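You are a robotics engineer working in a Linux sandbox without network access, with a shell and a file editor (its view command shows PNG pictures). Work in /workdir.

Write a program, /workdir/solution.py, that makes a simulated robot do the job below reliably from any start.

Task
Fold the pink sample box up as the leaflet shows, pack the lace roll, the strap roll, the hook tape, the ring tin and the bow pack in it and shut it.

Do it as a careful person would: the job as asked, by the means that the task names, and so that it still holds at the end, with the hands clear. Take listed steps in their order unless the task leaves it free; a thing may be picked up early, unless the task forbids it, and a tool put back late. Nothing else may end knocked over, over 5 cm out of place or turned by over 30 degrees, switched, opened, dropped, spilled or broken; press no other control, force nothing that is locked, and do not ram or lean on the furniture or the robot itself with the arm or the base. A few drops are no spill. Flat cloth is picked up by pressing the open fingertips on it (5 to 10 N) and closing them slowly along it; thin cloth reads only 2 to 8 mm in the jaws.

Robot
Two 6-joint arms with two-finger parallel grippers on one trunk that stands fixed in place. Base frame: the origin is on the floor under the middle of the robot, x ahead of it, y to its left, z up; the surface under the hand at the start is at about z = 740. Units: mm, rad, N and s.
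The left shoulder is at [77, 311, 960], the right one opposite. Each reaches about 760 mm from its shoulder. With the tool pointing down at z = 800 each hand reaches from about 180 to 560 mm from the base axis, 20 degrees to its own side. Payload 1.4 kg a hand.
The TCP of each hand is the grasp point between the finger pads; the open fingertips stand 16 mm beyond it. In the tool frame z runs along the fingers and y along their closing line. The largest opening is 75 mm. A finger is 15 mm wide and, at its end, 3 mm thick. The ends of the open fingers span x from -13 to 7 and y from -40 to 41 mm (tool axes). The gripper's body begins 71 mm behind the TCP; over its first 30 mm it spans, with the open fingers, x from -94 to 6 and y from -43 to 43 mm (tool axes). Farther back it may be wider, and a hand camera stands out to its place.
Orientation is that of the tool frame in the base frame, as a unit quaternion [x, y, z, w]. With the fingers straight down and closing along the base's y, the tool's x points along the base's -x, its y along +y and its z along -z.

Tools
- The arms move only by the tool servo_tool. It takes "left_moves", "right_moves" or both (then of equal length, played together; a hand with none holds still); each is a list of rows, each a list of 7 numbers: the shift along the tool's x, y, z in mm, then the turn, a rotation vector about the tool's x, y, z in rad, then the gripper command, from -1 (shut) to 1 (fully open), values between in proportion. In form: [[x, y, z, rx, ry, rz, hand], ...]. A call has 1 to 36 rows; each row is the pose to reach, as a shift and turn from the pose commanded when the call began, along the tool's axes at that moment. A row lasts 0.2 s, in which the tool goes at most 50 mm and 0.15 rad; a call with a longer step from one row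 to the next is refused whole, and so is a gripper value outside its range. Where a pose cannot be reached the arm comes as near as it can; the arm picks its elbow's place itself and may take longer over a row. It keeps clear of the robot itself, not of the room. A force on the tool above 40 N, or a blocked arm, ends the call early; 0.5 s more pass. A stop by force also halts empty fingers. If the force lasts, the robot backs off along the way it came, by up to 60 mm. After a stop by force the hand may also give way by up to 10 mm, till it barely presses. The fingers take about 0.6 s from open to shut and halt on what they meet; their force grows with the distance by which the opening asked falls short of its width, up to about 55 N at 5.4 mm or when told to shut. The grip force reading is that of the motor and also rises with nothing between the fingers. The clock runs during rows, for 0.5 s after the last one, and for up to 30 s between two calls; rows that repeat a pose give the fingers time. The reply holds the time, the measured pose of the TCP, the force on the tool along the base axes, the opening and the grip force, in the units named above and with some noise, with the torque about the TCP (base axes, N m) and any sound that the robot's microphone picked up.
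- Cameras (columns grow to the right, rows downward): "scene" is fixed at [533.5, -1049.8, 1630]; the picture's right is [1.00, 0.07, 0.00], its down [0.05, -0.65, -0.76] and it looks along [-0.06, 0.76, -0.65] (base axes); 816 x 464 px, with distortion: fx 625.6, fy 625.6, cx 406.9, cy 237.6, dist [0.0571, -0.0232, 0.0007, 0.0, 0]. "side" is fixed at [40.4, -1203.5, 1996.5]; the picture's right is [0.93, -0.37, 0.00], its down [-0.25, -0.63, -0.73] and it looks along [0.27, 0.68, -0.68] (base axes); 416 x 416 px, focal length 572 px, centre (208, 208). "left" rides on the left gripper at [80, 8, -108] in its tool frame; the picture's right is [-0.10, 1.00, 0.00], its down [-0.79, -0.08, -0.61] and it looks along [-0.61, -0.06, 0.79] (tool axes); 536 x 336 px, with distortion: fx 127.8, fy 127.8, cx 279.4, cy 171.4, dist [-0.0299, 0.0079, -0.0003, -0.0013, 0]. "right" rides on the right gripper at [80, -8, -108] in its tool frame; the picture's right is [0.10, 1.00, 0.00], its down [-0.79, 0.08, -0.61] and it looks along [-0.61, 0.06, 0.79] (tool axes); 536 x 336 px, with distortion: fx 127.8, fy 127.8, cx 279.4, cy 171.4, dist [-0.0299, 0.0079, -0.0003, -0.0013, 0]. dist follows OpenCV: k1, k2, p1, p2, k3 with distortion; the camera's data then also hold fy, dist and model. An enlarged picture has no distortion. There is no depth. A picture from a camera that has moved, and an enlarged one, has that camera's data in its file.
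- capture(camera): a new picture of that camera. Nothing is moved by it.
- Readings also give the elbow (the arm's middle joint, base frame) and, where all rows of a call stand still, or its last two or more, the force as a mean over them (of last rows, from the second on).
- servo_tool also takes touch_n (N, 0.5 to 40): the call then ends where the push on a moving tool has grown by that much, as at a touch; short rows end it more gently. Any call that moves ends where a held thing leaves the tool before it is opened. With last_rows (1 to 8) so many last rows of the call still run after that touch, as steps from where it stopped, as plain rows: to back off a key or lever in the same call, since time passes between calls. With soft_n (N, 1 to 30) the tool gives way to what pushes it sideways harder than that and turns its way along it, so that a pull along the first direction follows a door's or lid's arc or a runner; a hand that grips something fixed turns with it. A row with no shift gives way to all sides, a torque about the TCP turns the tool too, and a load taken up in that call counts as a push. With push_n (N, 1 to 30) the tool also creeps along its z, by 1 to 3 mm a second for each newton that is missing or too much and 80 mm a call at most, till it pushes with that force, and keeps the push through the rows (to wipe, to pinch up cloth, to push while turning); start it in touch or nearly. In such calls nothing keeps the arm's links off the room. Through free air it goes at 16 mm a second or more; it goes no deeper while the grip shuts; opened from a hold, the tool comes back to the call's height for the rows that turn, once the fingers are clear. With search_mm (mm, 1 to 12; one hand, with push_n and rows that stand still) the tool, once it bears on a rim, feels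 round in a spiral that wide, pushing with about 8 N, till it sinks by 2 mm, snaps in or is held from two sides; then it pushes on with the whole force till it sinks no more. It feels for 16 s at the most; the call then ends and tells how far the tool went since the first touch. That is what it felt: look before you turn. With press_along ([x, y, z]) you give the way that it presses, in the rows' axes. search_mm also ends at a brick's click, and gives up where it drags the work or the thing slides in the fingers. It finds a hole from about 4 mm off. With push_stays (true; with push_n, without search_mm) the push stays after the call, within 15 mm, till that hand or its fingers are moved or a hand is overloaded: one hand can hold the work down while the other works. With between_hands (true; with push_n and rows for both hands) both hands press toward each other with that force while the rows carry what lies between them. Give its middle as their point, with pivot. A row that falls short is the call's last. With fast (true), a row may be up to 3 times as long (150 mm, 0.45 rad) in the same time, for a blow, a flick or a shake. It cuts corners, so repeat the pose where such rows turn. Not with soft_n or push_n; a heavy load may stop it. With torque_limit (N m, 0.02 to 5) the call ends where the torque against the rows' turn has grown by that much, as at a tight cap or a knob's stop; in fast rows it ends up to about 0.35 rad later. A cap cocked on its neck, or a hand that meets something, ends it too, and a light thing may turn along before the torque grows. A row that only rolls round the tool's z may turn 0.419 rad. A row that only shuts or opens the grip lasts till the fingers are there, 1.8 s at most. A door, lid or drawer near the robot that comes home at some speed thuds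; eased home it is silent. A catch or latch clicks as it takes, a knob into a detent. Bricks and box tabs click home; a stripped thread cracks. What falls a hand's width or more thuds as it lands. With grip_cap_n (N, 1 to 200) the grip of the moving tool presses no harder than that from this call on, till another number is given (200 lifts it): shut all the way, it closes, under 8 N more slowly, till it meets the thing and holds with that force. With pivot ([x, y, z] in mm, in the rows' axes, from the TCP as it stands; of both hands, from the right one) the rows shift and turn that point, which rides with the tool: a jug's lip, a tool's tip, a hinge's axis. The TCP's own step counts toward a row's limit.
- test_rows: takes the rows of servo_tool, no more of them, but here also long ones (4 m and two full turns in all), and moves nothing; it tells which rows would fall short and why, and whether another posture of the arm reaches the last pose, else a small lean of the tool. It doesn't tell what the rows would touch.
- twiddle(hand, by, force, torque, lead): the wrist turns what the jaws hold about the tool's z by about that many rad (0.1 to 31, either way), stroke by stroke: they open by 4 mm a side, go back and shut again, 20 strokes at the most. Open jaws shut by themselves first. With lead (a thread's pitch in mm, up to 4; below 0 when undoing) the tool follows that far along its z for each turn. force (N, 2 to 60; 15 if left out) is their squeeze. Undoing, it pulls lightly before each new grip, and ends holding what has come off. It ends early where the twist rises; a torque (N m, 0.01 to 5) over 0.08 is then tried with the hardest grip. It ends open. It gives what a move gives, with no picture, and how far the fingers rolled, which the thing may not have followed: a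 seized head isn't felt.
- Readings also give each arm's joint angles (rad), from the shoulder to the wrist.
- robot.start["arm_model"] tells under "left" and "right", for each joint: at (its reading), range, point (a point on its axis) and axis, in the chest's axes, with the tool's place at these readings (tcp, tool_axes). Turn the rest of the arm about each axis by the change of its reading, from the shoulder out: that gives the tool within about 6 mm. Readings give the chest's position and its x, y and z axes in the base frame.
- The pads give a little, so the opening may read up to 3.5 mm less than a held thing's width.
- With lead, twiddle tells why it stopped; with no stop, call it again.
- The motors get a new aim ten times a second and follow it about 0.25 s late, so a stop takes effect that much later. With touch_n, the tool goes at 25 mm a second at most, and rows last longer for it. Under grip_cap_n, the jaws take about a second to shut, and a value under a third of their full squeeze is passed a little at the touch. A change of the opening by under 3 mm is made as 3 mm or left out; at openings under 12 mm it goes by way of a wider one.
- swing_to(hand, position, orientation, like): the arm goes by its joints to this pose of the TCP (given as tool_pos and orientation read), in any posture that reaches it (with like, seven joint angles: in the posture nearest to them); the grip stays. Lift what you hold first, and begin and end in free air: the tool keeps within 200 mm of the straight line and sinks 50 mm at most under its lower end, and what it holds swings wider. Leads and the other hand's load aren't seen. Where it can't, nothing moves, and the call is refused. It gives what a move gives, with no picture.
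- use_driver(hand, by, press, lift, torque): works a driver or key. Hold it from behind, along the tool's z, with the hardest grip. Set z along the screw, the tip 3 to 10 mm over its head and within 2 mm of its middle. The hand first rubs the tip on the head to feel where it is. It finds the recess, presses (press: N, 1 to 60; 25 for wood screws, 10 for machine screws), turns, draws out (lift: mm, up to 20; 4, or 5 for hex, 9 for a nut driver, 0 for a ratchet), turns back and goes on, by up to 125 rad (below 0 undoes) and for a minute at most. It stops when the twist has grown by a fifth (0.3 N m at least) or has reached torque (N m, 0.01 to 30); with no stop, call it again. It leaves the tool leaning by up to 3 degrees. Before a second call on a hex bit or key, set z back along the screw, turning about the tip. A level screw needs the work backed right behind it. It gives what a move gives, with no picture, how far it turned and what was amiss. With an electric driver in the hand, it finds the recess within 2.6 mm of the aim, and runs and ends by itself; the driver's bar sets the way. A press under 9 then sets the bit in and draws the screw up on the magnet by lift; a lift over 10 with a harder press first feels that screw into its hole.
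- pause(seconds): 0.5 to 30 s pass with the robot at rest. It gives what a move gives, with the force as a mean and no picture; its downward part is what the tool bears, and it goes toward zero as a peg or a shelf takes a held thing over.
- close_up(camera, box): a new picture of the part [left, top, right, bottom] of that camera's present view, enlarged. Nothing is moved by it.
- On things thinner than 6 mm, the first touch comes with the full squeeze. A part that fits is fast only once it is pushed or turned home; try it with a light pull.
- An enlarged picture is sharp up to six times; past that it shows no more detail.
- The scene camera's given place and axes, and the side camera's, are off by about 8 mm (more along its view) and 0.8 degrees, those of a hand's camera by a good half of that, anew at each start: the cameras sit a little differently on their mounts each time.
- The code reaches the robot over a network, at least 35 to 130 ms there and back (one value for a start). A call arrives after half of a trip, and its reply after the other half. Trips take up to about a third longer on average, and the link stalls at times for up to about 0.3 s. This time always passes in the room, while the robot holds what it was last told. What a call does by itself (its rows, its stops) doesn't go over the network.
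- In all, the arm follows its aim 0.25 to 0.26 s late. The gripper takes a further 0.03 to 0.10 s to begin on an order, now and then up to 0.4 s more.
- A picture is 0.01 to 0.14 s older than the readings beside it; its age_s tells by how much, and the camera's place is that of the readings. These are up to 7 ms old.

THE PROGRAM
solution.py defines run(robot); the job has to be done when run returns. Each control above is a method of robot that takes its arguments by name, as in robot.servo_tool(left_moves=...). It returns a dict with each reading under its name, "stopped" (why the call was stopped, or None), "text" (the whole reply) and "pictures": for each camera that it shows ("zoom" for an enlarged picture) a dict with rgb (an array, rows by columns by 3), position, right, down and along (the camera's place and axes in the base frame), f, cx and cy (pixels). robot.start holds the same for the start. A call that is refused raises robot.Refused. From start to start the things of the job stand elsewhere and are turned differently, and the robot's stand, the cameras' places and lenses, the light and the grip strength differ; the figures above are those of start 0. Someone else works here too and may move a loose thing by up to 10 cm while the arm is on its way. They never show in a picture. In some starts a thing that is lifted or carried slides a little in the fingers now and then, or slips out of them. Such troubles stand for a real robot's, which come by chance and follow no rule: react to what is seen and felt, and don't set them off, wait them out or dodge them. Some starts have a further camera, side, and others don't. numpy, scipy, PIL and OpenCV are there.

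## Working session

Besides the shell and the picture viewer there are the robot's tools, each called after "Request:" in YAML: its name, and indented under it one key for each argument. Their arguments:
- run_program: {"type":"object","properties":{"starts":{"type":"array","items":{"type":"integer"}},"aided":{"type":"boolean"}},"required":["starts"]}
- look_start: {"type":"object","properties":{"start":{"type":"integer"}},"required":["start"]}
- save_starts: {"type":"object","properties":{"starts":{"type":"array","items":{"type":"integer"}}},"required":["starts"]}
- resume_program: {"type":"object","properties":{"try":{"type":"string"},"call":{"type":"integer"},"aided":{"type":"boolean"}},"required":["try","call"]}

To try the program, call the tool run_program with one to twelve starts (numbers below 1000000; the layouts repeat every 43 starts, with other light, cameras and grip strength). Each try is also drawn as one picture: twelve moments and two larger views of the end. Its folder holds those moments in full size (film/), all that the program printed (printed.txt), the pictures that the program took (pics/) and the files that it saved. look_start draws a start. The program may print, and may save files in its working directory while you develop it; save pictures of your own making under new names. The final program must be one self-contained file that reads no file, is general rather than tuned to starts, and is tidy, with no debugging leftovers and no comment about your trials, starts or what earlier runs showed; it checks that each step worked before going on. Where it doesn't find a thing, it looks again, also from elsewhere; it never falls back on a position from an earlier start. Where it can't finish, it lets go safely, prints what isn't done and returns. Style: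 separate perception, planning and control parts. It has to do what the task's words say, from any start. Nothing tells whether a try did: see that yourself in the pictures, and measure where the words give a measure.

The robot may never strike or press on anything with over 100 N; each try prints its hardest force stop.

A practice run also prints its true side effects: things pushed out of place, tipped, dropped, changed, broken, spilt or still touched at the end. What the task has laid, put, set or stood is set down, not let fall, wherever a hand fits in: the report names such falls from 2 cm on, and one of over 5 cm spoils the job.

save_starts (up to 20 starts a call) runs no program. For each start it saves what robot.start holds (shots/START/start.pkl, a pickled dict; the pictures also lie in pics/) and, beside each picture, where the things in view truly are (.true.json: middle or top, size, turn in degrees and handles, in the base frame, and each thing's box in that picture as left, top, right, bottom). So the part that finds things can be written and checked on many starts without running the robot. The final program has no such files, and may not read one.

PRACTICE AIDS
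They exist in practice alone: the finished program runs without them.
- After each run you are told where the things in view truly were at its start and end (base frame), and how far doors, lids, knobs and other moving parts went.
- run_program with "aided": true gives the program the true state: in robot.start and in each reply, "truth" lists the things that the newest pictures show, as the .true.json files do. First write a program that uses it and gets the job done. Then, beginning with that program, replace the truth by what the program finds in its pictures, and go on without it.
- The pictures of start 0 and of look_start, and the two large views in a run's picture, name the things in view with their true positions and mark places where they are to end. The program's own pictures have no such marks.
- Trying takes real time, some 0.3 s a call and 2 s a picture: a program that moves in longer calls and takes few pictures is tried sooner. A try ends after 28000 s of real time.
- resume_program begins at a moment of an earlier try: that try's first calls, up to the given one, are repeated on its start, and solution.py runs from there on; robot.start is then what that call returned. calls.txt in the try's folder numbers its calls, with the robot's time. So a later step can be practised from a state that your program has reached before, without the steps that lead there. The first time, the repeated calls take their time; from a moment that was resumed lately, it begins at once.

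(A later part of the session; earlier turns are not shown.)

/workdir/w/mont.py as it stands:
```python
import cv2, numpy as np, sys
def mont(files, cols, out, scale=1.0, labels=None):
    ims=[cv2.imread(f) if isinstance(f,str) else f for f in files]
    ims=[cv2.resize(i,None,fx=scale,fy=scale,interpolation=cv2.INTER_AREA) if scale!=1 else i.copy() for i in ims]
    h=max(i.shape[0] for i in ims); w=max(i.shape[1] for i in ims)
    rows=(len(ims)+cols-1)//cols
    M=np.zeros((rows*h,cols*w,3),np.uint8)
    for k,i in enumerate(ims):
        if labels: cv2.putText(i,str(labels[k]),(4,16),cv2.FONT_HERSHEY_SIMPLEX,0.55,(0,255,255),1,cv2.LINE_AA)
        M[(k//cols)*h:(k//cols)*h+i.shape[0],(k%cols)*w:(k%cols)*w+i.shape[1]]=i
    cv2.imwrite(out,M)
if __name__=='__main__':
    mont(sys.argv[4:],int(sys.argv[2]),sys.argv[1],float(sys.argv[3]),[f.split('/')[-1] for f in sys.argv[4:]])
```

```bash
cd /workdir; P=runs/074_start8/pics; python3 w/mont.py w/m.png 4 0.55 $P/895_zoom.png $P/899_zoom.png $P/901_zoom.png $P/903_zoom.png $P/905_zoom.png $P/907_zoom.png $P/909_zoom.png $P/911_zoom.png; python3 -c "
from PIL import Image; print(Image.open('w/m.png').size)"; cat n/b_model.py | sed -n 60,200p
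```

```text
(1796, 504)
        elbow = bend - self.crank
        q = np.stack([yaw * self.signs[0], lift, elbow, pitch - lift - elbow,
                      np.pi / 2 + np.arcsin(np.clip(-aside[2], -1, 1)) * self.signs[1],
                      np.arctan2(aside[0], aside[1]) * self.signs[2]], -1)
        return q, np.minimum(self.margin(q), 4 * (0.97 - c))

    def margin(self, q):
        return np.minimum(q - self.range[:, 0], self.range[:, 1] - q).min(-1)

    def within(self, q, margin=0.015):
        return np.clip(q, self.range[:, 0] + margin, self.range[:, 1] - margin)

    def gravity(self, q):
        """Joint torques from the arm's own weight."""
        T, p, a = self.chain(q)
        centres = np.concatenate([(p[..., 1:3, :] + p[..., 2:4, :]) / 2, p[..., 3:5, :],
                                  carry(T, np.array([-44, 0, -100.0]))[..., None, :]], -2)
        levers = LINK_MASSES @ centres - LINK_MASSES.sum(1)[:, None] * p
        return -9.81e-3 * (a[..., 0] * levers[..., 1] - a[..., 1] * levers[..., 0])

    def balls(self, q, hand):
        """A hand's balls (x, y, z, radius), then those of the wrist and the links, in the base frame."""
        T, p, _ = self.chain(q)
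        wrist = carry(T, self.wrist)
        spine = np.concatenate([p[..., 1:4, :], wrist[..., None, :]], -2)
        centres = np.concatenate([carry(T[..., None, :, :], hand[..., :3]), LINK_BALLS[:, :4] @ spine], -2)
        radii = np.r_[hand.reshape(-1, *hand.shape[-2:])[0, :, 3], LINK_BALLS[:, 4]]
        return np.concatenate([centres, np.broadcast_to(radii[:, None], centres.shape[:-1] + (1,))], -1)


def both_sides(balls):
    return [(x, side * y, z, r) for x, y, z, r in balls for side in (1, -1)]


# Shares of shoulder, elbow, forearm's end and wrist in each ball's centre; its radius.
LINK_BALLS = np.array([(0, 0, 0, 1, 36), (0, 0, 0.5, 0.5, 40)] + [(0, t, 1 - t, 0, 42) for t in (0, 0.2, 0.4, 0.6, 0.8, 1)]
                      + [(t, 1 - t, 0, 0, 48) for t in (0.25, 0.5)])
FINGER_BALLS = np.array(both_sides([(x, 2, z, 2) for z in (14, 2, -12, -28, -46, -66) for x in (4, -5 - 0.74 * (14 - z))]
                                   + [(-20, 2, -46, 2), (1, 7, -28, 6), (0, 11, -46, 9)]))
HAND_CORE = [(-44, 0, -135, 34), (-44, 0, -178, 36), (84, 0, -108, 25), (50, 0, -135, 14), (15, 0, -138, 14)]
BODY_BALLS = np.array(both_sides([(-74, 23, -91, 20), (-44, 23, -91, 20), (-14, 23, -91, 20),
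                                  (-70, 44, -118, 20), (-18, 44, -118, 20)]) + HAND_CORE, float)
# The wider envelope by which the robot keeps its hands apart.
GUARD_BALLS = np.array(both_sides([(8, 52, -5, 22), (-20, 45, -50, 16), (-88, 74, -132, 22), (-55, 78, -130, 20),
                                   (-22, 84, -130, 20), (-95, 28, -82, 16), (-20, 30, -92, 18)]) + HAND_CORE, float)


def hand_balls(width):
    """The fingers, this far open, and the gripper's body as balls in the tool frame."""
    spread = np.r_[np.sign(FINGER_BALLS[:, 1]), np.zeros(len(BODY_BALLS))][:, None] * [0, 0.5, 0, 0]
    return np.vstack([FINGER_BALLS, BODY_BALLS]) + np.asarray(width, float)[..., None, None] * spread


CARD = 2.8
WALL = 47.0         # the height of a standing wall's top over the table


class Panel:
    """A convex piece of the blank, in the flat: its crease lies `at` from the base's middle, along `out`."""

    def __init__(self, parent, out, at, corners):
        self.parent, self.out = parent, np.array(out, float)
        self.crease = self.out * at + Z * CARD / 2
        self.axis = cross(self.out, Z)
        corners = np.array(corners, float)
        if cv2.contourArea(corners.astype(np.float32), True) < 0:
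            corners = corners[::-1]
        self.corners = corners
        sides = np.roll(corners, -1, 0) - corners
        self.normals = unit(np.c_[sides[:, 1], -sides[:, 0]])
        self.offsets = np.sum(self.normals * corners, 1)
        reach = corners @ self.out[:2] - at
        self.depth = reach.max()
        self.edge = np.r_[corners[reach > self.depth - 1].mean(0), CARD / 2]      # the middle of its outer edge


def make_panels():
    """The blank. Its x points to the right side wall and its y from the front strip to the lid."""
    def band(half, near, far, far_half=None):
        far_half = far_half or half
        return [(-half, near), (half, near), (far_half, far), (-far_half, far)]

    def mirrored(sign, corners):
        return [(sign * x, y) for x, y in corners]

    panels = {"base": Panel(None, Y, 0, band(101.5, -81.6, 81.6)),
              "front wall": Panel("base", -Y, 81.6, band(103.3, -81.6, -126.8)),
              "wall top": Panel("front wall", -Y, 126.8, band(98.8, -126.8, -133.3)),
              "inner wall": Panel("wall top", -Y, 133.3, band(98.8, -133.3, -176.5, 95.9)),
              "back wall": Panel("base", Y, 81.6, band(102.5, 81.6, 126.7)),
              "lid": Panel("back wall", Y, 126.7, band(98, 126.7, 279.6)),
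              "lid flap": Panel("lid", Y, 279.6, band(92.4, 279.6, 316.3, 80.6))}
    for name, s in (("right", 1), ("left", -1)):
        panels[name + " side"] = Panel("base", s * X, 101.5, mirrored(
            s, [(101.5, -78.5), (146.5, -78.5), (146.5, 78.5), (101.5, 78.5)]))
        panels[name + " front ear"] = Panel(name + " side", -Y, 78.3, mirrored(
            s, [(104.3, -78.5), (104.3, -137.1), (134.5, -137.1), (144.6, -116.9), (144.6, -78.5)]))
        panels[name + " back ear"] = Panel(name + " side", Y, 78.3, mirrored(
            s, [(104.3, 78.5), (144.6, 78.5), (144.6, 110.4), (134.6, 130.5), (104.3, 130.5)]))
        panels[name + " lid wing"] = Panel("lid", s * X, 97, mirrored(
            s, [(98, 132), (111, 138.1), (119.9, 148), (127.2, 159.6), (134.1, 173.4), (134.2, 258.5), (98, 272.8)]))
    return panels


PANELS = make_panels()
NAMES = list(PANELS)
# The panels' outlines as half planes (n, d), the same number for each.
OUTLINES = np.array([np.resize(np.c_[p.normals, p.offsets], (7, 3)) for p in PANELS.values()])


def outside(points):
    """How far points (..., panel, point, 2) lie outside their panels' outlines."""
    return np.max(OUTLINES[..., :2] @ np.swapaxes(points, -1, -2) - OUTLINES[..., 2:], -2)


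@functools.lru_cache(512)
def folded_frames(angles):
    frames = []
    for panel, angle in zip(PANELS.values(), angles):
        parent = np.eye(4) if panel.parent is None else frames[NAMES.index(panel.parent)]
        frames.append(parent @ about(panel.axis, panel.crease, angle * DEG))
    return np.array(frames)


class Carton:
    """Where the box lies and how far each crease is folded."""

    def __init__(self, place, folds=None):
        self.place = place
        self.folds = {name: 0.0 for name in PANELS}
        self.folds.update(folds or {})

    def folded(self, folds):
        return Carton(self.place, {**self.folds, **folds})

    def placed(self, place):
        return Carton(place, self.folds)

    def frames(self):
        """For each panel, the pose that takes its flat coordinates to the base frame."""
```

View /workdir/w/m.png

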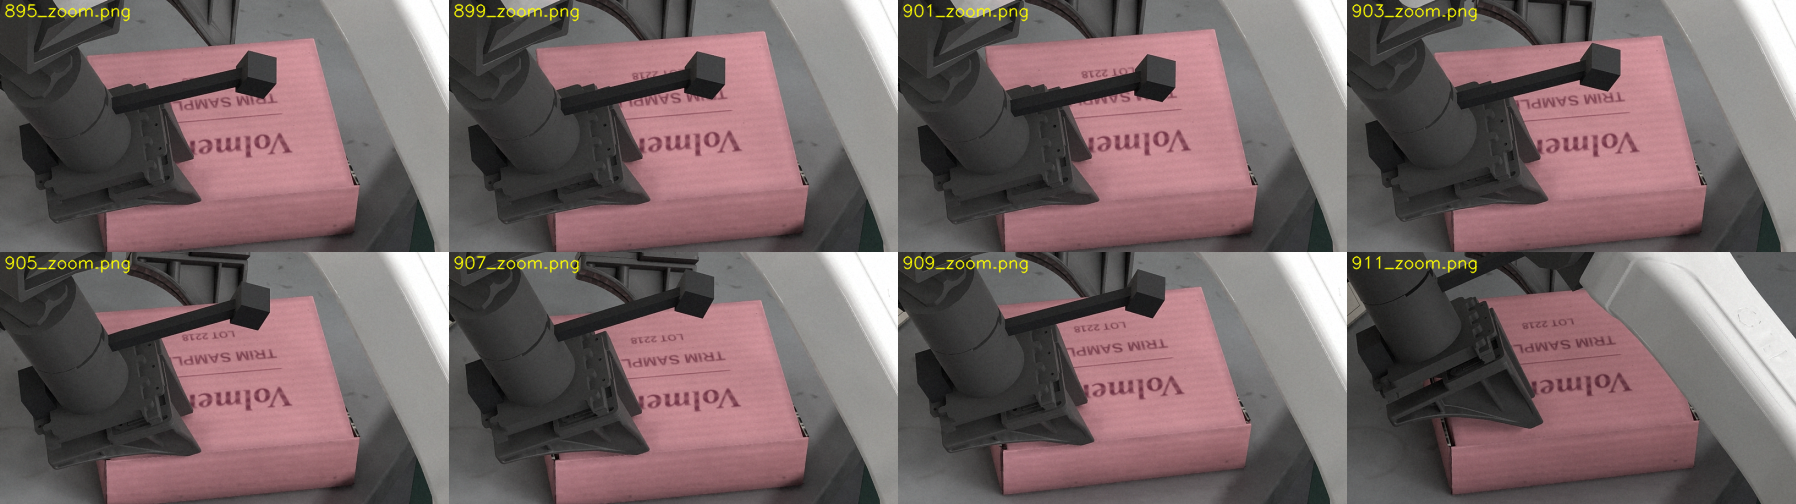

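```bash
cd /workdir; cat n/d_control.py; cat n/g_job.py
```

```text
# ---------------------------------------------------------------------------
# Control: soft arms brought to true poses, with set forces
# ---------------------------------------------------------------------------

SMALL_TURNS = Rotation.from_rotvec(sorted(itertools.product(np.linspace(-0.3, 0.3, 17), repeat=3), key=np.linalg.norm)[:2500]).as_matrix()


class Aim:
    """A true tool pose; the force that the point `tip` is to exert there; the opening to ask for."""

    def __init__(self, tool, width=None, force=None, tip=TIP):
        self.tool, self.width, self.tip = tool, width, np.asarray(tip, float)
        self.force = np.zeros(3) if force is None else force


def aim_tip(axes, point, width=None, force=None, tip=TIP):
    return Aim(pose(axes, point - axes @ tip), width, force, tip)


def shifted_aim(aim, shift):
    return Aim(shifted(aim.tool, shift), aim.width, None, aim.tip)


class Arm:
    def __init__(self, side, start):
        self.side, self.sign = side, 1 if side == "left" else -1
        self.kin = Kinematics(start, side)
        self.mount, self.offsets, self.flex = np.eye(4), np.zeros(6), LINK_FLEX.copy()
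        self.eye, self.cast = np.eye(4), np.zeros(2)        # its camera's misplacement and colour cast
        self.bias = np.zeros(6)
        self.read(start)
        self.resync()
        self.opening, self.adrift = min(75.0, self.width), False

    def read(self, reply):
        key = self.side + "_"
        if key + "tool_pos" in reply:
            self.reading = pose(Rotation.from_quat(reply[key + "orientation"]).as_matrix(), reply[key + "tool_pos"])
            self.q = self.kin.solve(self.reading)[0]
            self.force = np.array(reply.get(key + "mean force", reply[key + "ft_force"]))
            self.width, self.squeeze = reply[key + "width"], reply[key + "finger_force"]

    def resync(self):
        """Take the measured pose for the commanded one, as the robot does (to within some mm) at a stop."""
        self.commanded, self.wanted, self.passed = self.reading.copy(), self.q.copy(), self.q.copy()
        self.load, self.play = np.zeros(6), np.zeros(6)
        self.aim = Aim(self.true())

    def pose_at(self, q, load=0):
        """Where the tool truly is at these joint readings."""
        return self.mount @ self.kin.forward(q + self.offsets + self.flex * (self.kin.gravity(q) - load))

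    def true(self):
        return self.pose_at(self.q, self.load)

    def joints(self, tool):
        """The joint readings at which the tool truly has this pose, and their margin."""
        q, margin = self.kin.solve(inverse(self.mount) @ tool)
        q = q - self.offsets
        q = q - self.flex * self.kin.gravity(q)
        return q, np.minimum(margin, self.kin.margin(q))

    def nearest(self, aim):
        """The joints for an aim. At the end of the arm's reach the tool is turned about its tip, as little as will do."""
        q, margin = self.joints(aim.tool)
        if margin > 0.015:
            return q
        tools = np.tile(aim.tool, (len(SMALL_TURNS), 1, 1))
        tools[:, :3, :3] = SMALL_TURNS @ aim.tool[:3, :3]
        tools[:, :3, 3] = apply(aim.tool, aim.tip) - tools[:, :3, :3] @ aim.tip
        q, margin = self.joints(tools)
        if margin.max() <= 0.015:
            raise Trouble("the %s arm does not reach so far" % self.side)
        return q[np.argmax(margin > 0.015)]

    def pushing(self, q, tip, force):
        """The joints to command so that the tip exerts a force at these joints, and the torques of that force."""
        T, points, axes = self.kin.chain(q)
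        torques = np.sum(np.cross(axes, carry(T, tip)[..., None, :] - points) * force[..., None, :], -1) / 1000
        return q + torques * (1 / STIFFNESS + self.flex), torques

    def row(self, q, opening):
        """The row for these joints, led through the backlash, and the pose that it commands."""
        self.play = np.clip(self.play + 2 * (q - self.passed), -BACKLASH, BACKLASH)
        self.passed = q
        T = self.kin.forward(q + self.play)
        step = inverse(self.commanded) @ T
        return [*map(float, step[:3, 3]), *map(float, rotvec(step[:3, :3])), float(np.clip(opening / 37.5 - 1, -1, 1))], T


class Rig:
    """Both arms of the robot."""

    def __init__(self, robot):
        self.robot = robot
        self.arms = Arm("left", robot.start), Arm("right", robot.start)
        self.clicks = 0

    def other(self, arm):
        return self.arms[arm is self.arms[0]]

    def call(self, name, **arguments):
        reply = getattr(self.robot, name)(**arguments)
        for arm in self.arms:
            arm.read(reply)
        self.clicks += sum(line.count("click") for line in reply["text"].splitlines() if line.startswith("heard"))
        return reply

    def move(self, paths, step=30, turn=0.12, hold=0, swing=False, **options):
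        """Lead arms through aims, straight or (swing) by their joints."""
        step, turn = min(step, 38), min(turn, 0.125)
        tracks = {arm: [(arm.wanted, arm.opening)] for arm in paths}
        for aims in zip(*paths.values()):
            legs = {}
            for arm, aim in zip(paths, aims):
                start, opening = tracks[arm][-1]
                end = start
                if aim.tool is not None:
                    arm.goal = arm.nearest(aim)
                    end, arm.load = arm.pushing(arm.goal, aim.tip, aim.force)
                    end, arm.aim = arm.kin.within(end + arm.bias, 0.008), aim
                legs[arm] = start, end, opening if aim.width is None else aim.width
            count = max(self.rows_needed(arm, *legs[arm][:2], step, turn, swing) for arm in paths)
            for arm, (start, end, opening) in legs.items():
                tracks[arm] += [(q, opening) for q in self.leg(arm, start, end, count, swing)]
        tracks = {arm: track[1:] + track[-1:] * hold for arm, track in tracks.items()}
        for first in range(0, len(next(iter(tracks.values()))), 36):
            rows = {arm: [arm.row(*point) for point in track[first:first + 36]] for arm, track in tracks.items()}
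            reply = self.call("servo_tool", **{arm.side + "_moves": [r[0] for r in rows[arm]] for arm in paths}, **options)
            for arm in paths:
                arm.commanded = rows[arm][-1][1]
                arm.wanted, arm.opening = tracks[arm][first + len(rows[arm]) - 1]
            if reply["stopped"] or "out of reach" in reply["text"]:
                reason = reply["stopped"] or "out of reach"
                for arm in paths:
                    arm.adrift = True
                    if reply["stopped"]:
                        arm.resync()
                raise (Slip if "left the tool" in reason else Trouble)("a move fell short: " + reason)

    @staticmethod
    def leg(arm, start, end, count, swing):
        shares = np.arange(1, count) / count
        if swing:
            return [start + t * (end - start) for t in shares] + [end]
        A, B = arm.kin.forward(start), arm.kin.forward(end)
        return [arm.kin.solve(between(A, B, t))[0] for t in shares] + [end]

    def rows_needed(self, arm, start, end, step, turn, swing):
        probes = 6 if swing else 1
        poses = [arm.kin.forward(q) for q in [start] + self.leg(arm, start, end, probes, swing)]
        strides = [inverse(A) @ B for A, B in zip(poses, poses[1:])]
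        need = max(max(length(D[:3, 3]) / step, length(rotvec(D[:3, :3])) / turn) for D in strides)
        return max(1, int(np.ceil(need * probes)))

    def anchor(self, arm):
        """In free air, after a move that fell short: have the robot and the arm's model agree on the commanded pose again."""
        if arm.adrift:
            arm.adrift, target = False, arm.reading.copy()
            try:
                self.call("swing_to", hand=arm.side, position=target[:3, 3].tolist(), like=np.insert(arm.q, 2, 0).tolist(),
                          orientation=Rotation.from_matrix(target[:3, :3]).as_quat().tolist())
            except self.robot.Refused:
                target = arm.reading.copy()
            arm.resync()
            arm.commanded = target

    def settle(self, arm, tolerance=0.8):
        """In free air: trim the command until the tool rests on its aim."""
        for _ in range(3):
            miss = inverse(arm.aim.tool) @ arm.true()
            if length(miss[:3, 3]) + 50 * length(rotvec(miss[:3, :3])) < tolerance:
                return
            arm.bias = np.clip(arm.bias + 0.7 * (arm.goal - arm.q), -0.04, 0.04)
            self.move({arm: [Aim(arm.aim.tool, tip=arm.aim.tip)]}, hold=2)

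    def knead(self, arm, aims, **options):
        """A move in which the card may come off a finger, which the robot takes for a loss and stops at."""
        for _ in range(3):
            with contextlib.suppress(Slip):
                return self.move({arm: aims}, **options)
            aims = aims[-1:]

    def grip(self, arm, width, hold=0, **options):
        self.move({arm: [Aim(None, width)]}, hold=hold, **options)

    def shift(self, arm, vector, **options):
        """Take the force off the tool, then move it without turning."""
        shares = (0, 1) if arm.aim.force.any() else (1,)
        self.move({arm: [Aim(shifted(arm.aim.tool, share * vector), tip=arm.aim.tip) for share in shares]}, **options)

    def wait(self, seconds):
        self.call("pause", seconds=seconds)



# ---------------------------------------------------------------------------
# The job
# ---------------------------------------------------------------------------

SIDES = "left", "right"


class Step:
    """A part of the folding: what it needs of the hands, what they do, and the folds that it should leave."""

    def __init__(self, what, need, act, result, lack, slack=0, bearable=2.3, on_table=False, mishaps=()):
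        self.what, self.need, self.act, self.result = what, need, act, result
        self.outcomes = [result, *mishaps]
        self.lack, self.slack = lack, slack         # by how many degrees it is not done; how many will do at a pinch
        self.bearable, self.on_table = bearable, on_table


def short_of(angle, *names):
    return lambda carton: angle - sum(carton.folds[name] for name in names)


class Job:
    def __init__(self, robot):
        self.rig = Rig(robot)
        self.arms, self.eyes = self.rig.arms, Eyes(self.rig)
        self.room = self.eyes.room
        self.planner = Planner(self.room, self.arms)
        self.skills = Skills(self.rig, self.eyes, self.planner)
        self.doing = "finding the blank and the things"

    @property
    def carton(self):
        return self.eyes.carton

    # -- looking around --

    def overviews(self):
        """Ever longer lists of scans, by both hands and from more and more lookouts."""
        scans = []
        for arm in self.arms:
            self.skills.park(arm)
        for tools in zip(*map(lookouts, self.arms)):
            for arm, tool in zip(self.arms, tools):
                self.skills.go(arm, tool)
                scans.append(self.eyes.scan(arm))
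            yield scans

    def survey(self):
        """Find the blank and the room, calibrate both arms on the blank, and find the things."""
        eyes, skills = self.eyes, self.skills
        for scans in self.overviews():
            for scan in scans[-2:]:
                eyes.sight_blank(scan[0].balance())
            views = [view for scan in scans for view in scan[1:]]
            if len(scans) > 2 and self.carton and eyes.find_room(views):
                break
        else:
            raise Trouble("the blank, the table or the leaflet is not in sight")
        for arm in self.arms:
            skills.park(self.rig.other(arm))
            seen = 0
            for tool in self.planner.sighting_poses(eyes.cameras[arm], self.carton, 11):
                skills.go(arm, tool)
                seen += eyes.sight_blank(eyes.shoot(arm, edge_points(self.carton)))
            if seen < 6:
                raise Trouble("the %s hand's camera does not make out the blank" % arm.side)
        eyes.find_room(views)
        if not eyes.find_things(views):
            self.take_stock()
        for thing in self.room.things:
            if thing.place is None:
                raise Trouble("the %s is not in sight" % thing.name)

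    def take_stock(self):
        """Find the box and the loose things anew. A thing that stays hidden is taken to be where it was seen last."""
        eyes, box_found = self.eyes, False
        for thing in self.room.loose_things:
            thing.seen = False
        for scans in self.overviews():
            box_found = any([eyes.track(scan[0], 9) for scan in scans[-2:]]) or box_found
            views = [view for scan in scans for view in scan[1:]]
            if (eyes.find_things(views, 125) or len(scans) > 4 and eyes.find_things(views)) and box_found:
                return
        if not box_found:
            raise Trouble("the box is not in sight")

    def recover(self, outcomes=()):
        """Let go, and find out how things stand; the folds may be as in one of some outcomes."""
        self.skills.let_go()
        if any(outcomes):
            self.eyes.expect(self.eyes.outcomes[:-1] + outcomes, 6)
            for arm in self.arms:
                with contextlib.suppress(Trouble):
                    self.skills.inspect(arm, [name for outcome in outcomes for name in outcome])
        self.take_stock()

    # -- making room --

    def put_aside(self, thing, sweep):
        for _ in range(3):
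            cost, pick, put = self.planner.grasps(self.carton, thing, free_spots(self.planner, thing, sweep))
            if cost >= UNFIT:
                break
            try:
                return self.skills.transfer(pick, put)
            except Trouble:
                self.recover()
        raise Trouble("the %s cannot be put aside" % thing.name)

    def standing_walls(self):
        return [name for name in ("left side", "right side", "front wall") if self.carton.folds[name] > 60]

    def move_box(self, place):
        """Draw the box to a place, in as many goes as the arms' reach asks for."""
        for _ in range(4):
            if displacement(self.carton.place, place) < 14:
                return
            plans = []
            for share in (1, 0.6, 0.3):
                sweep = self.planner.sweep(self.carton, between(self.carton.place, place, share))[::3]
                need = Clasp.need(self.arms, self.standing_walls(), sweep) if self.standing_walls() else \
                    Need(self.carton, Hold.options(self.arms, [(0, y) for y in (0, 50, 100)], 12, places=[sweep[-1].place]))
                cost, move, _ = self.planner.meet(need)
                plans.append((cost + 3 * (1 - share), move))
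            cost, move = min(plans, key=lambda plan: plan[0])
            if cost >= UNFIT:
                raise Trouble("the box cannot be moved")
            (self.skills.draw if self.standing_walls() else self.skills.drag)(move)

    def arrange(self, steps, fussy):
        """The move and the helper for the first of these steps, after moving the box and the things if need be."""
        step, planner = steps[0], self.planner
        needs = [step.need(self.carton)]
        cost, move, helper = planner.meet(needs[0])
        if cost > step.bearable - fussy or planner.overhang(self.carton.place, step.on_table) > 0:
            carton = self.carton
            for done, later in zip(steps, steps[1:]):
                carton = carton.folded(done.result)
                if later.lack(carton) > 0:
                    needs.append(later.need(carton))
            place, things = planner.best_place(self.carton, needs, step.on_table, bool(self.standing_walls()))
            if place is not None:
                for thing in things:
                    self.put_aside(thing, planner.sweep(self.carton, place))
                self.move_box(place)
                cost, move, helper = planner.meet(step.need(self.carton))
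        if cost >= UNFIT:
            raise Trouble("the hands cannot get at it")
        return [move] if helper is None else [move, helper]

    # -- folding --

    def perform(self, steps):
        """Do steps in their order, each until it is seen to be done."""
        for index, step in enumerate(steps):
            self.doing = step.what
            for attempt in range(6):
                if step.lack(self.carton) <= step.slack * min(1, attempt / 3):
                    break
                try:
                    step.act(*self.arrange(steps[index:], 0.5 * min(attempt, 2)))
                except Trouble as trouble:
                    print("%s: %s; trying again" % (step.what, trouble))
                    self.recover(step.outcomes)
            if step.lack(self.carton) > step.slack:
                raise Trouble("it does not stay as it should")

    def easiest_first(self, chains):
        """Chains of steps whose order is free, joined into one."""
        return sum(sorted(chains, key=lambda chain: self.planner.meet(chain[0].need(self.carton))[0]), [])

    def raising(self, name, enough, peak, result):
        panels = Straddle(None, name, 1, 0, 0).panels
        return Step("bending up the " + name, lambda carton: Straddle.need(self.arms, carton, name),
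                    lambda grip: self.skills.raise_panel(grip, enough, peak),
                    {name: result}, short_of(enough, *panels), 3)

    def standing(self, name, wanted):
        return [self.raising(name, 55, 128, 70),
                Step("creasing the " + name, lambda carton: Overfold.need(self.arms, carton, name),
                     lambda grip: self.skills.crease(grip, wanted), {name: wanted}, short_of(wanted - 2, name), 5)]

    def side_steps(self):
        return self.easiest_first([self.standing(side + " side", 88) for side in SIDES])

    def front_steps(self):
        ears = [[Step("folding in the " + name, functools.partial(Roll.need, self.arms, name=name), self.skills.fold_ear,
                      {name: 88}, short_of(enough, name), 6)]
                for end, enough in (("front", 76), ("back", 84)) for name in ("left %s ear" % end, "right %s ear" % end)]
        front = "front wall", "wall top", "inner wall"
        return self.easiest_first(ears) + [
            self.raising("wall top", 20, 100, 25),
            Step("locking the front wall", functools.partial(RollOver.need, self.arms), self.skills.lock_front,
                 dict(zip(front, (90, 84, 96))), short_of(255, *front), bearable=2.8,
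                 mishaps=[dict(zip(front, folds)) for folds in ((0, 40, 0), (14, 58, 0), (32, 58, 0), (50, 58, 0), (55, 60, 45))])]

    def wing_steps(self):
        flap = "lid flap"
        return self.easiest_first([self.standing(side + " lid wing", 89) for side in SIDES]) + [
            self.raising(flap, 56, peak_for(58), 60),
            Step("easing the lid flap", lambda carton: Clasp.need(self.arms, [flap], [carton, carton.folded({flap: 26})]),
                 self.skills.bend_back, {}, lambda carton: carton.folds[flap] - 67, 8, bearable=4)]

    def lid_steps(self):
        lid = "back wall", "lid"
        return [Step("lifting the lid", functools.partial(WingLift.need, self.arms), self.skills.crease_lid,
                     {"back wall": 15, "lid": 3}, short_of(12, *lid), 3, on_table=True),
                Step("standing the back wall up", functools.partial(LidPush.need, self.arms, shutting=False), self.skills.stand_lid,
                     {"back wall": 45, "lid": 7}, short_of(36, "back wall"), 8, on_table=True, mishaps=LidPush.RESTS),
                Step("shutting the lid", functools.partial(LidPush.need, self.arms, shutting=True), self.skills.shut_lid,
                     {"back wall": 90, "lid": 90}, short_of(175, *lid), 3, on_table=True,
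                     mishaps=[{"back wall": 90, "lid": 75}] + LidPush.RESTS)]

    # -- packing --

    def pack(self, thing, bearable):
        """Put a thing into the box, if that costs no more than this; if need be, first where the other hand gets at it."""
        self.doing, planner = "packing the " + thing.name, self.planner
        for _ in range(5):
            if thing.packed:
                return
            cost, pick, put = planner.grasps(self.carton, thing, slots(self.carton, thing, self.room.things))
            if cost > bearable:
                spots = free_spots(planner, thing, [self.carton] * 2, roles(self.arms, self.carton, -Y)[0])
                cost, pick, put = planner.grasps(self.carton, thing, spots)
                if cost > bearable + 1.5 or length(put.place[:3, 3] - thing.place[:3, 3]) < 70:
                    return
            try:
                self.skills.transfer(pick, put)
                thing.packed = lies_inside(self.carton, thing)
            except Trouble as trouble:
                print("%s: %s; trying again" % (self.doing, trouble))
                self.recover()

    def pack_all(self):
        for bearable in (2.6, 3.2, 4.5, 8):
            for thing in sorted(self.room.things, key=lambda thing: thing.is_round):        # a block needs more choice of places
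                self.pack(thing, bearable)
        if self.room.loose_things:
            self.doing = "packing the " + " and the ".join(thing.name for thing in self.room.loose_things)
            raise Trouble("the hands cannot get it into the box")

    def run(self):
        self.survey()
        self.fold_and_pack()

    def fold_and_pack(self):
        for steps in (self.side_steps, self.front_steps, self.wing_steps):
            self.perform(steps())
        lift, stand, shut = self.lid_steps()
        self.perform([lift, stand])
        self.pack_all()
        self.perform([shut])
        for arm in self.arms:
            self.skills.park(arm)


def run(robot):
    job = Job(robot)
    try:
        job.run()
        print("The box is folded, packed and shut.")
    except (Trouble, robot.Refused) as trouble:
        job.skills.let_go()
        print("Not done: %s and what comes after it (%s)." % (job.doing, trouble))
```

```bash
cd /workdir; cat w/ed.py; sed -n 1,140p n/e_plan.py
```

```text
def sub(path, old, new, count=1):
    path='/workdir/'+path; s=open(path).read(); assert old in s, (path, old); open(path,'w').write(s.replace(old,new,count))
def cut(path, a, b, new):
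    path='/workdir/'+path; s=open(path).read(); i=s.index(a); j=s.index(b,i) if b else len(s); open(path,'w').write(s[:i]+new+s[j:])


# ---------------------------------------------------------------------------
# Planning: the choice among hand poses, and ways between them
# ---------------------------------------------------------------------------

MAX_LEAD = 135          # how far a command may lie beyond the tool before the arm counts as blocked
UNFIT = 10              # a cost from which on a move is not made


def trunk_gap(balls):
    """Distance of a hand from the trunk and the plate that carries the shoulders."""
    hand = balls[..., :len(GUARD_BALLS) + 2, :]
    return np.min(length(np.maximum(np.abs(hand[..., :3] - [30, 0, 620]) - [120, 420, 305], 0)) - hand[..., 3], -1)


def mutual_gap(first, second):
    """The least distance from each set of balls in `first` (..., ball, 4) to the set `second`."""
    a, b = first[..., :3], second[:, :3]
    squares = np.sum(a * a, -1)[..., None] + np.sum(b * b, -1) - 2 * a @ b.T
    return np.min(np.min(np.sqrt(np.maximum(squares, 0)) - second[:, 3], -1) - first[..., 3], -1)


def shortfall(value, enough, least):
    """0 from `enough` up, 1 at `least`, and steeply more below that."""
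    lack = np.maximum(0.0, (enough - value) / (enough - least))
    return lack ** 2 + 10 * lack * (lack > 1)


def arms_flaw(first, second):
    return 2 * shortfall(mutual_gap(first, second), 50, 12)


class Stage:
    """An aim, the box as it is at that moment, and the panels that the fingers may touch."""

    def __init__(self, aim, carton, touching=(), width=None, margin=0):
        self.aim, self.carton, self.touching, self.margin = aim, carton, touching, margin
        self.width = aim.width if width is None else width


class Sketch:
    """Stages as arrays, with how near each brings the hand to the card."""

    def __init__(self, stages):
        self.tools, self.tips, self.forces = (np.array([getattr(s.aim, key) for s in stages]) for key in ("tool", "tip", "force"))
        self.frames = np.array([stage.carton.frames for stage in stages])
        self.hands = hand_balls([stage.width for stage in stages])
        balls = np.concatenate([carry(self.tools[:, None], self.hands[..., :3]), self.hands[..., 3:]], -1)
        gaps = card_gaps(self.frames, balls) - np.array([stage.margin for stage in stages])[:, None, None]
        fingers = len(FINGER_BALLS)
        touched = np.array([[name in stage.touching for name in NAMES] for stage in stages])
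        self.card = np.maximum(shortfall(gaps[..., fingers:].min((1, 2)), 20, 2),
                               shortfall((gaps[..., :fingers].min(2) + 1000 * touched).min(1), 8, 1))


class Need:
    """The variants of a move for one hand, and perhaps of a helping move for the other, in one state of the box."""

    def __init__(self, carton, moves, helpers=()):
        self.place = carton.place
        self.moves, self.helpers = (self.sketched(group, carton) for group in (moves, helpers))

    @staticmethod
    def sketched(moves, carton):
        groups = {arm: list(group) for arm, group in itertools.groupby(moves, lambda move: move.arm)}
        return {arm: (group, Sketch([stage for move in group for stage in move.stages(carton)])) for arm, group in groups.items()}


def parking(arm):
    return pose(frame([0.25, 0, -1], x=-X), [250, 420 * arm.sign, 970])


def lookouts(arm):
    """Poses from which the hand's camera overlooks the table."""
    return [pose(frame([lean, 0, -1], x=-X), [x, y * arm.sign, z])
            for x, y, z, lean in ((300, 230, 1030, 0.1), (390, 270, 1020, 0.6), (390, 150, 990, 0.3), (370, 420, 1000, 0.4))]


class Planner:
    FLAWS = "reach", "lead", "card", "table", "support", "furniture", "things", "trunk", "arms"

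    def __init__(self, room, arms):
        self.room, self.arms = room, arms

    def other(self, arm):
        return self.arms[arm is self.arms[0]]

    @staticmethod
    def envelope(arm):
        """The arm's guard envelope where it is, and where it is commanded to be."""
        return arm.kin.balls(np.array([arm.q, arm.wanted]), GUARD_BALLS).reshape(-1, 4)

    def flaws(self, arm, sketch, other=None, spare=(), motion=np.eye(4)):
        """For each stage (moved along with the box) a row of its FLAWS, and the arm's guard envelope there."""
        room, fingers, links = self.room, len(FINGER_BALLS), len(LINK_BALLS)
        tools, forces = motion @ sketch.tools, sketch.forces @ motion[:3, :3].T
        rest, margin = arm.joints(tools)
        flaws, guards = np.zeros((len(tools), len(self.FLAWS))), np.zeros((len(tools), 2 * (len(GUARD_BALLS) + links), 4))
        flaws[:, 0] = shortfall(margin, 0.3, 0.02)
        some = margin > -0.02
        if some.any():
            tools, forces, tips, rest = tools[some], forces[some], sketch.tips[some], rest[some]
            ordered = arm.pushing(rest, tips, forces)[0]
            lead = length(arm.kin.forward(ordered)[:, :3, 3] - arm.kin.forward(rest)[:, :3, 3])
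            balls = arm.kin.balls(arm.kin.solve(tools)[0], sketch.hands[some])
            envelopes = [arm.kin.balls(q, GUARD_BALLS) for q in (rest, ordered)]
            guards[some] = np.concatenate(envelopes, 1)
            flaws[some, 1:] = np.stack([
                1.5 * shortfall(-lead, -70, -MAX_LEAD) + shortfall(arm.kin.margin(ordered), 0.1, 0.01) * (lead > 1),
                sketch.card[some] + shortfall(card_gaps(motion @ sketch.frames[some], balls[:, -links:]).min((1, 2)), 20, 2),
                shortfall(np.min(balls[:, fingers:, 2] - balls[:, fingers:, 3], 1) - room.height, 25, 6),
                shortfall(carry(tools, tips)[:, 0] - room.near_edge, 25, 8) * (forces[:, 2] < -8),
                shortfall(np.minimum(room.leaflet_gaps(balls), room.shelf_gaps(balls)).min(1), 30, 8),
                shortfall(room.thing_gaps(balls, spare).min(1), 12, 2),
                shortfall(np.minimum(*map(trunk_gap, envelopes)), 45, 15),
                0 * lead if other is None else arms_flaw(guards[some], other)], 1)
        return flaws, guards

    def rate(self, arm, moves, sketch, *more):
        """(cost, move, guard envelope, flaws) for the variants of a move, cheapest first."""
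        flaws, guards = self.flaws(arm, sketch, *more)
        worst = flaws.reshape(len(moves), -1, len(self.FLAWS)).max(1)
        return sorted(((move.dislike + row.sum(), move, swept, row)
                       for move, row, swept in zip(moves, worst, guards.reshape(len(moves), -1, 4))), key=lambda entry: entry[0])

    def alone(self, need, spare=(), motion=np.eye(4)):
        """The variants of a move for one hand, rated with the other one parked."""
        rated = []
        for arm, group in need.moves.items():
            idle = self.other(arm)
            rated += self.rate(arm, *group, idle.kin.balls(idle.joints(parking(idle))[0], GUARD_BALLS), spare, motion)
        return sorted(rated, key=lambda entry: entry[0])

    def meet(self, need, spare=(), place=None):
        """The least cost at which a need is met (with the box at another place), and the move and helper for it."""
        motion = np.eye(4) if place is None else place @ inverse(need.place)
        if not need.helpers:
            return *self.alone(need, spare, motion)[0][:2], None
        best = UNFIT, None, None
```

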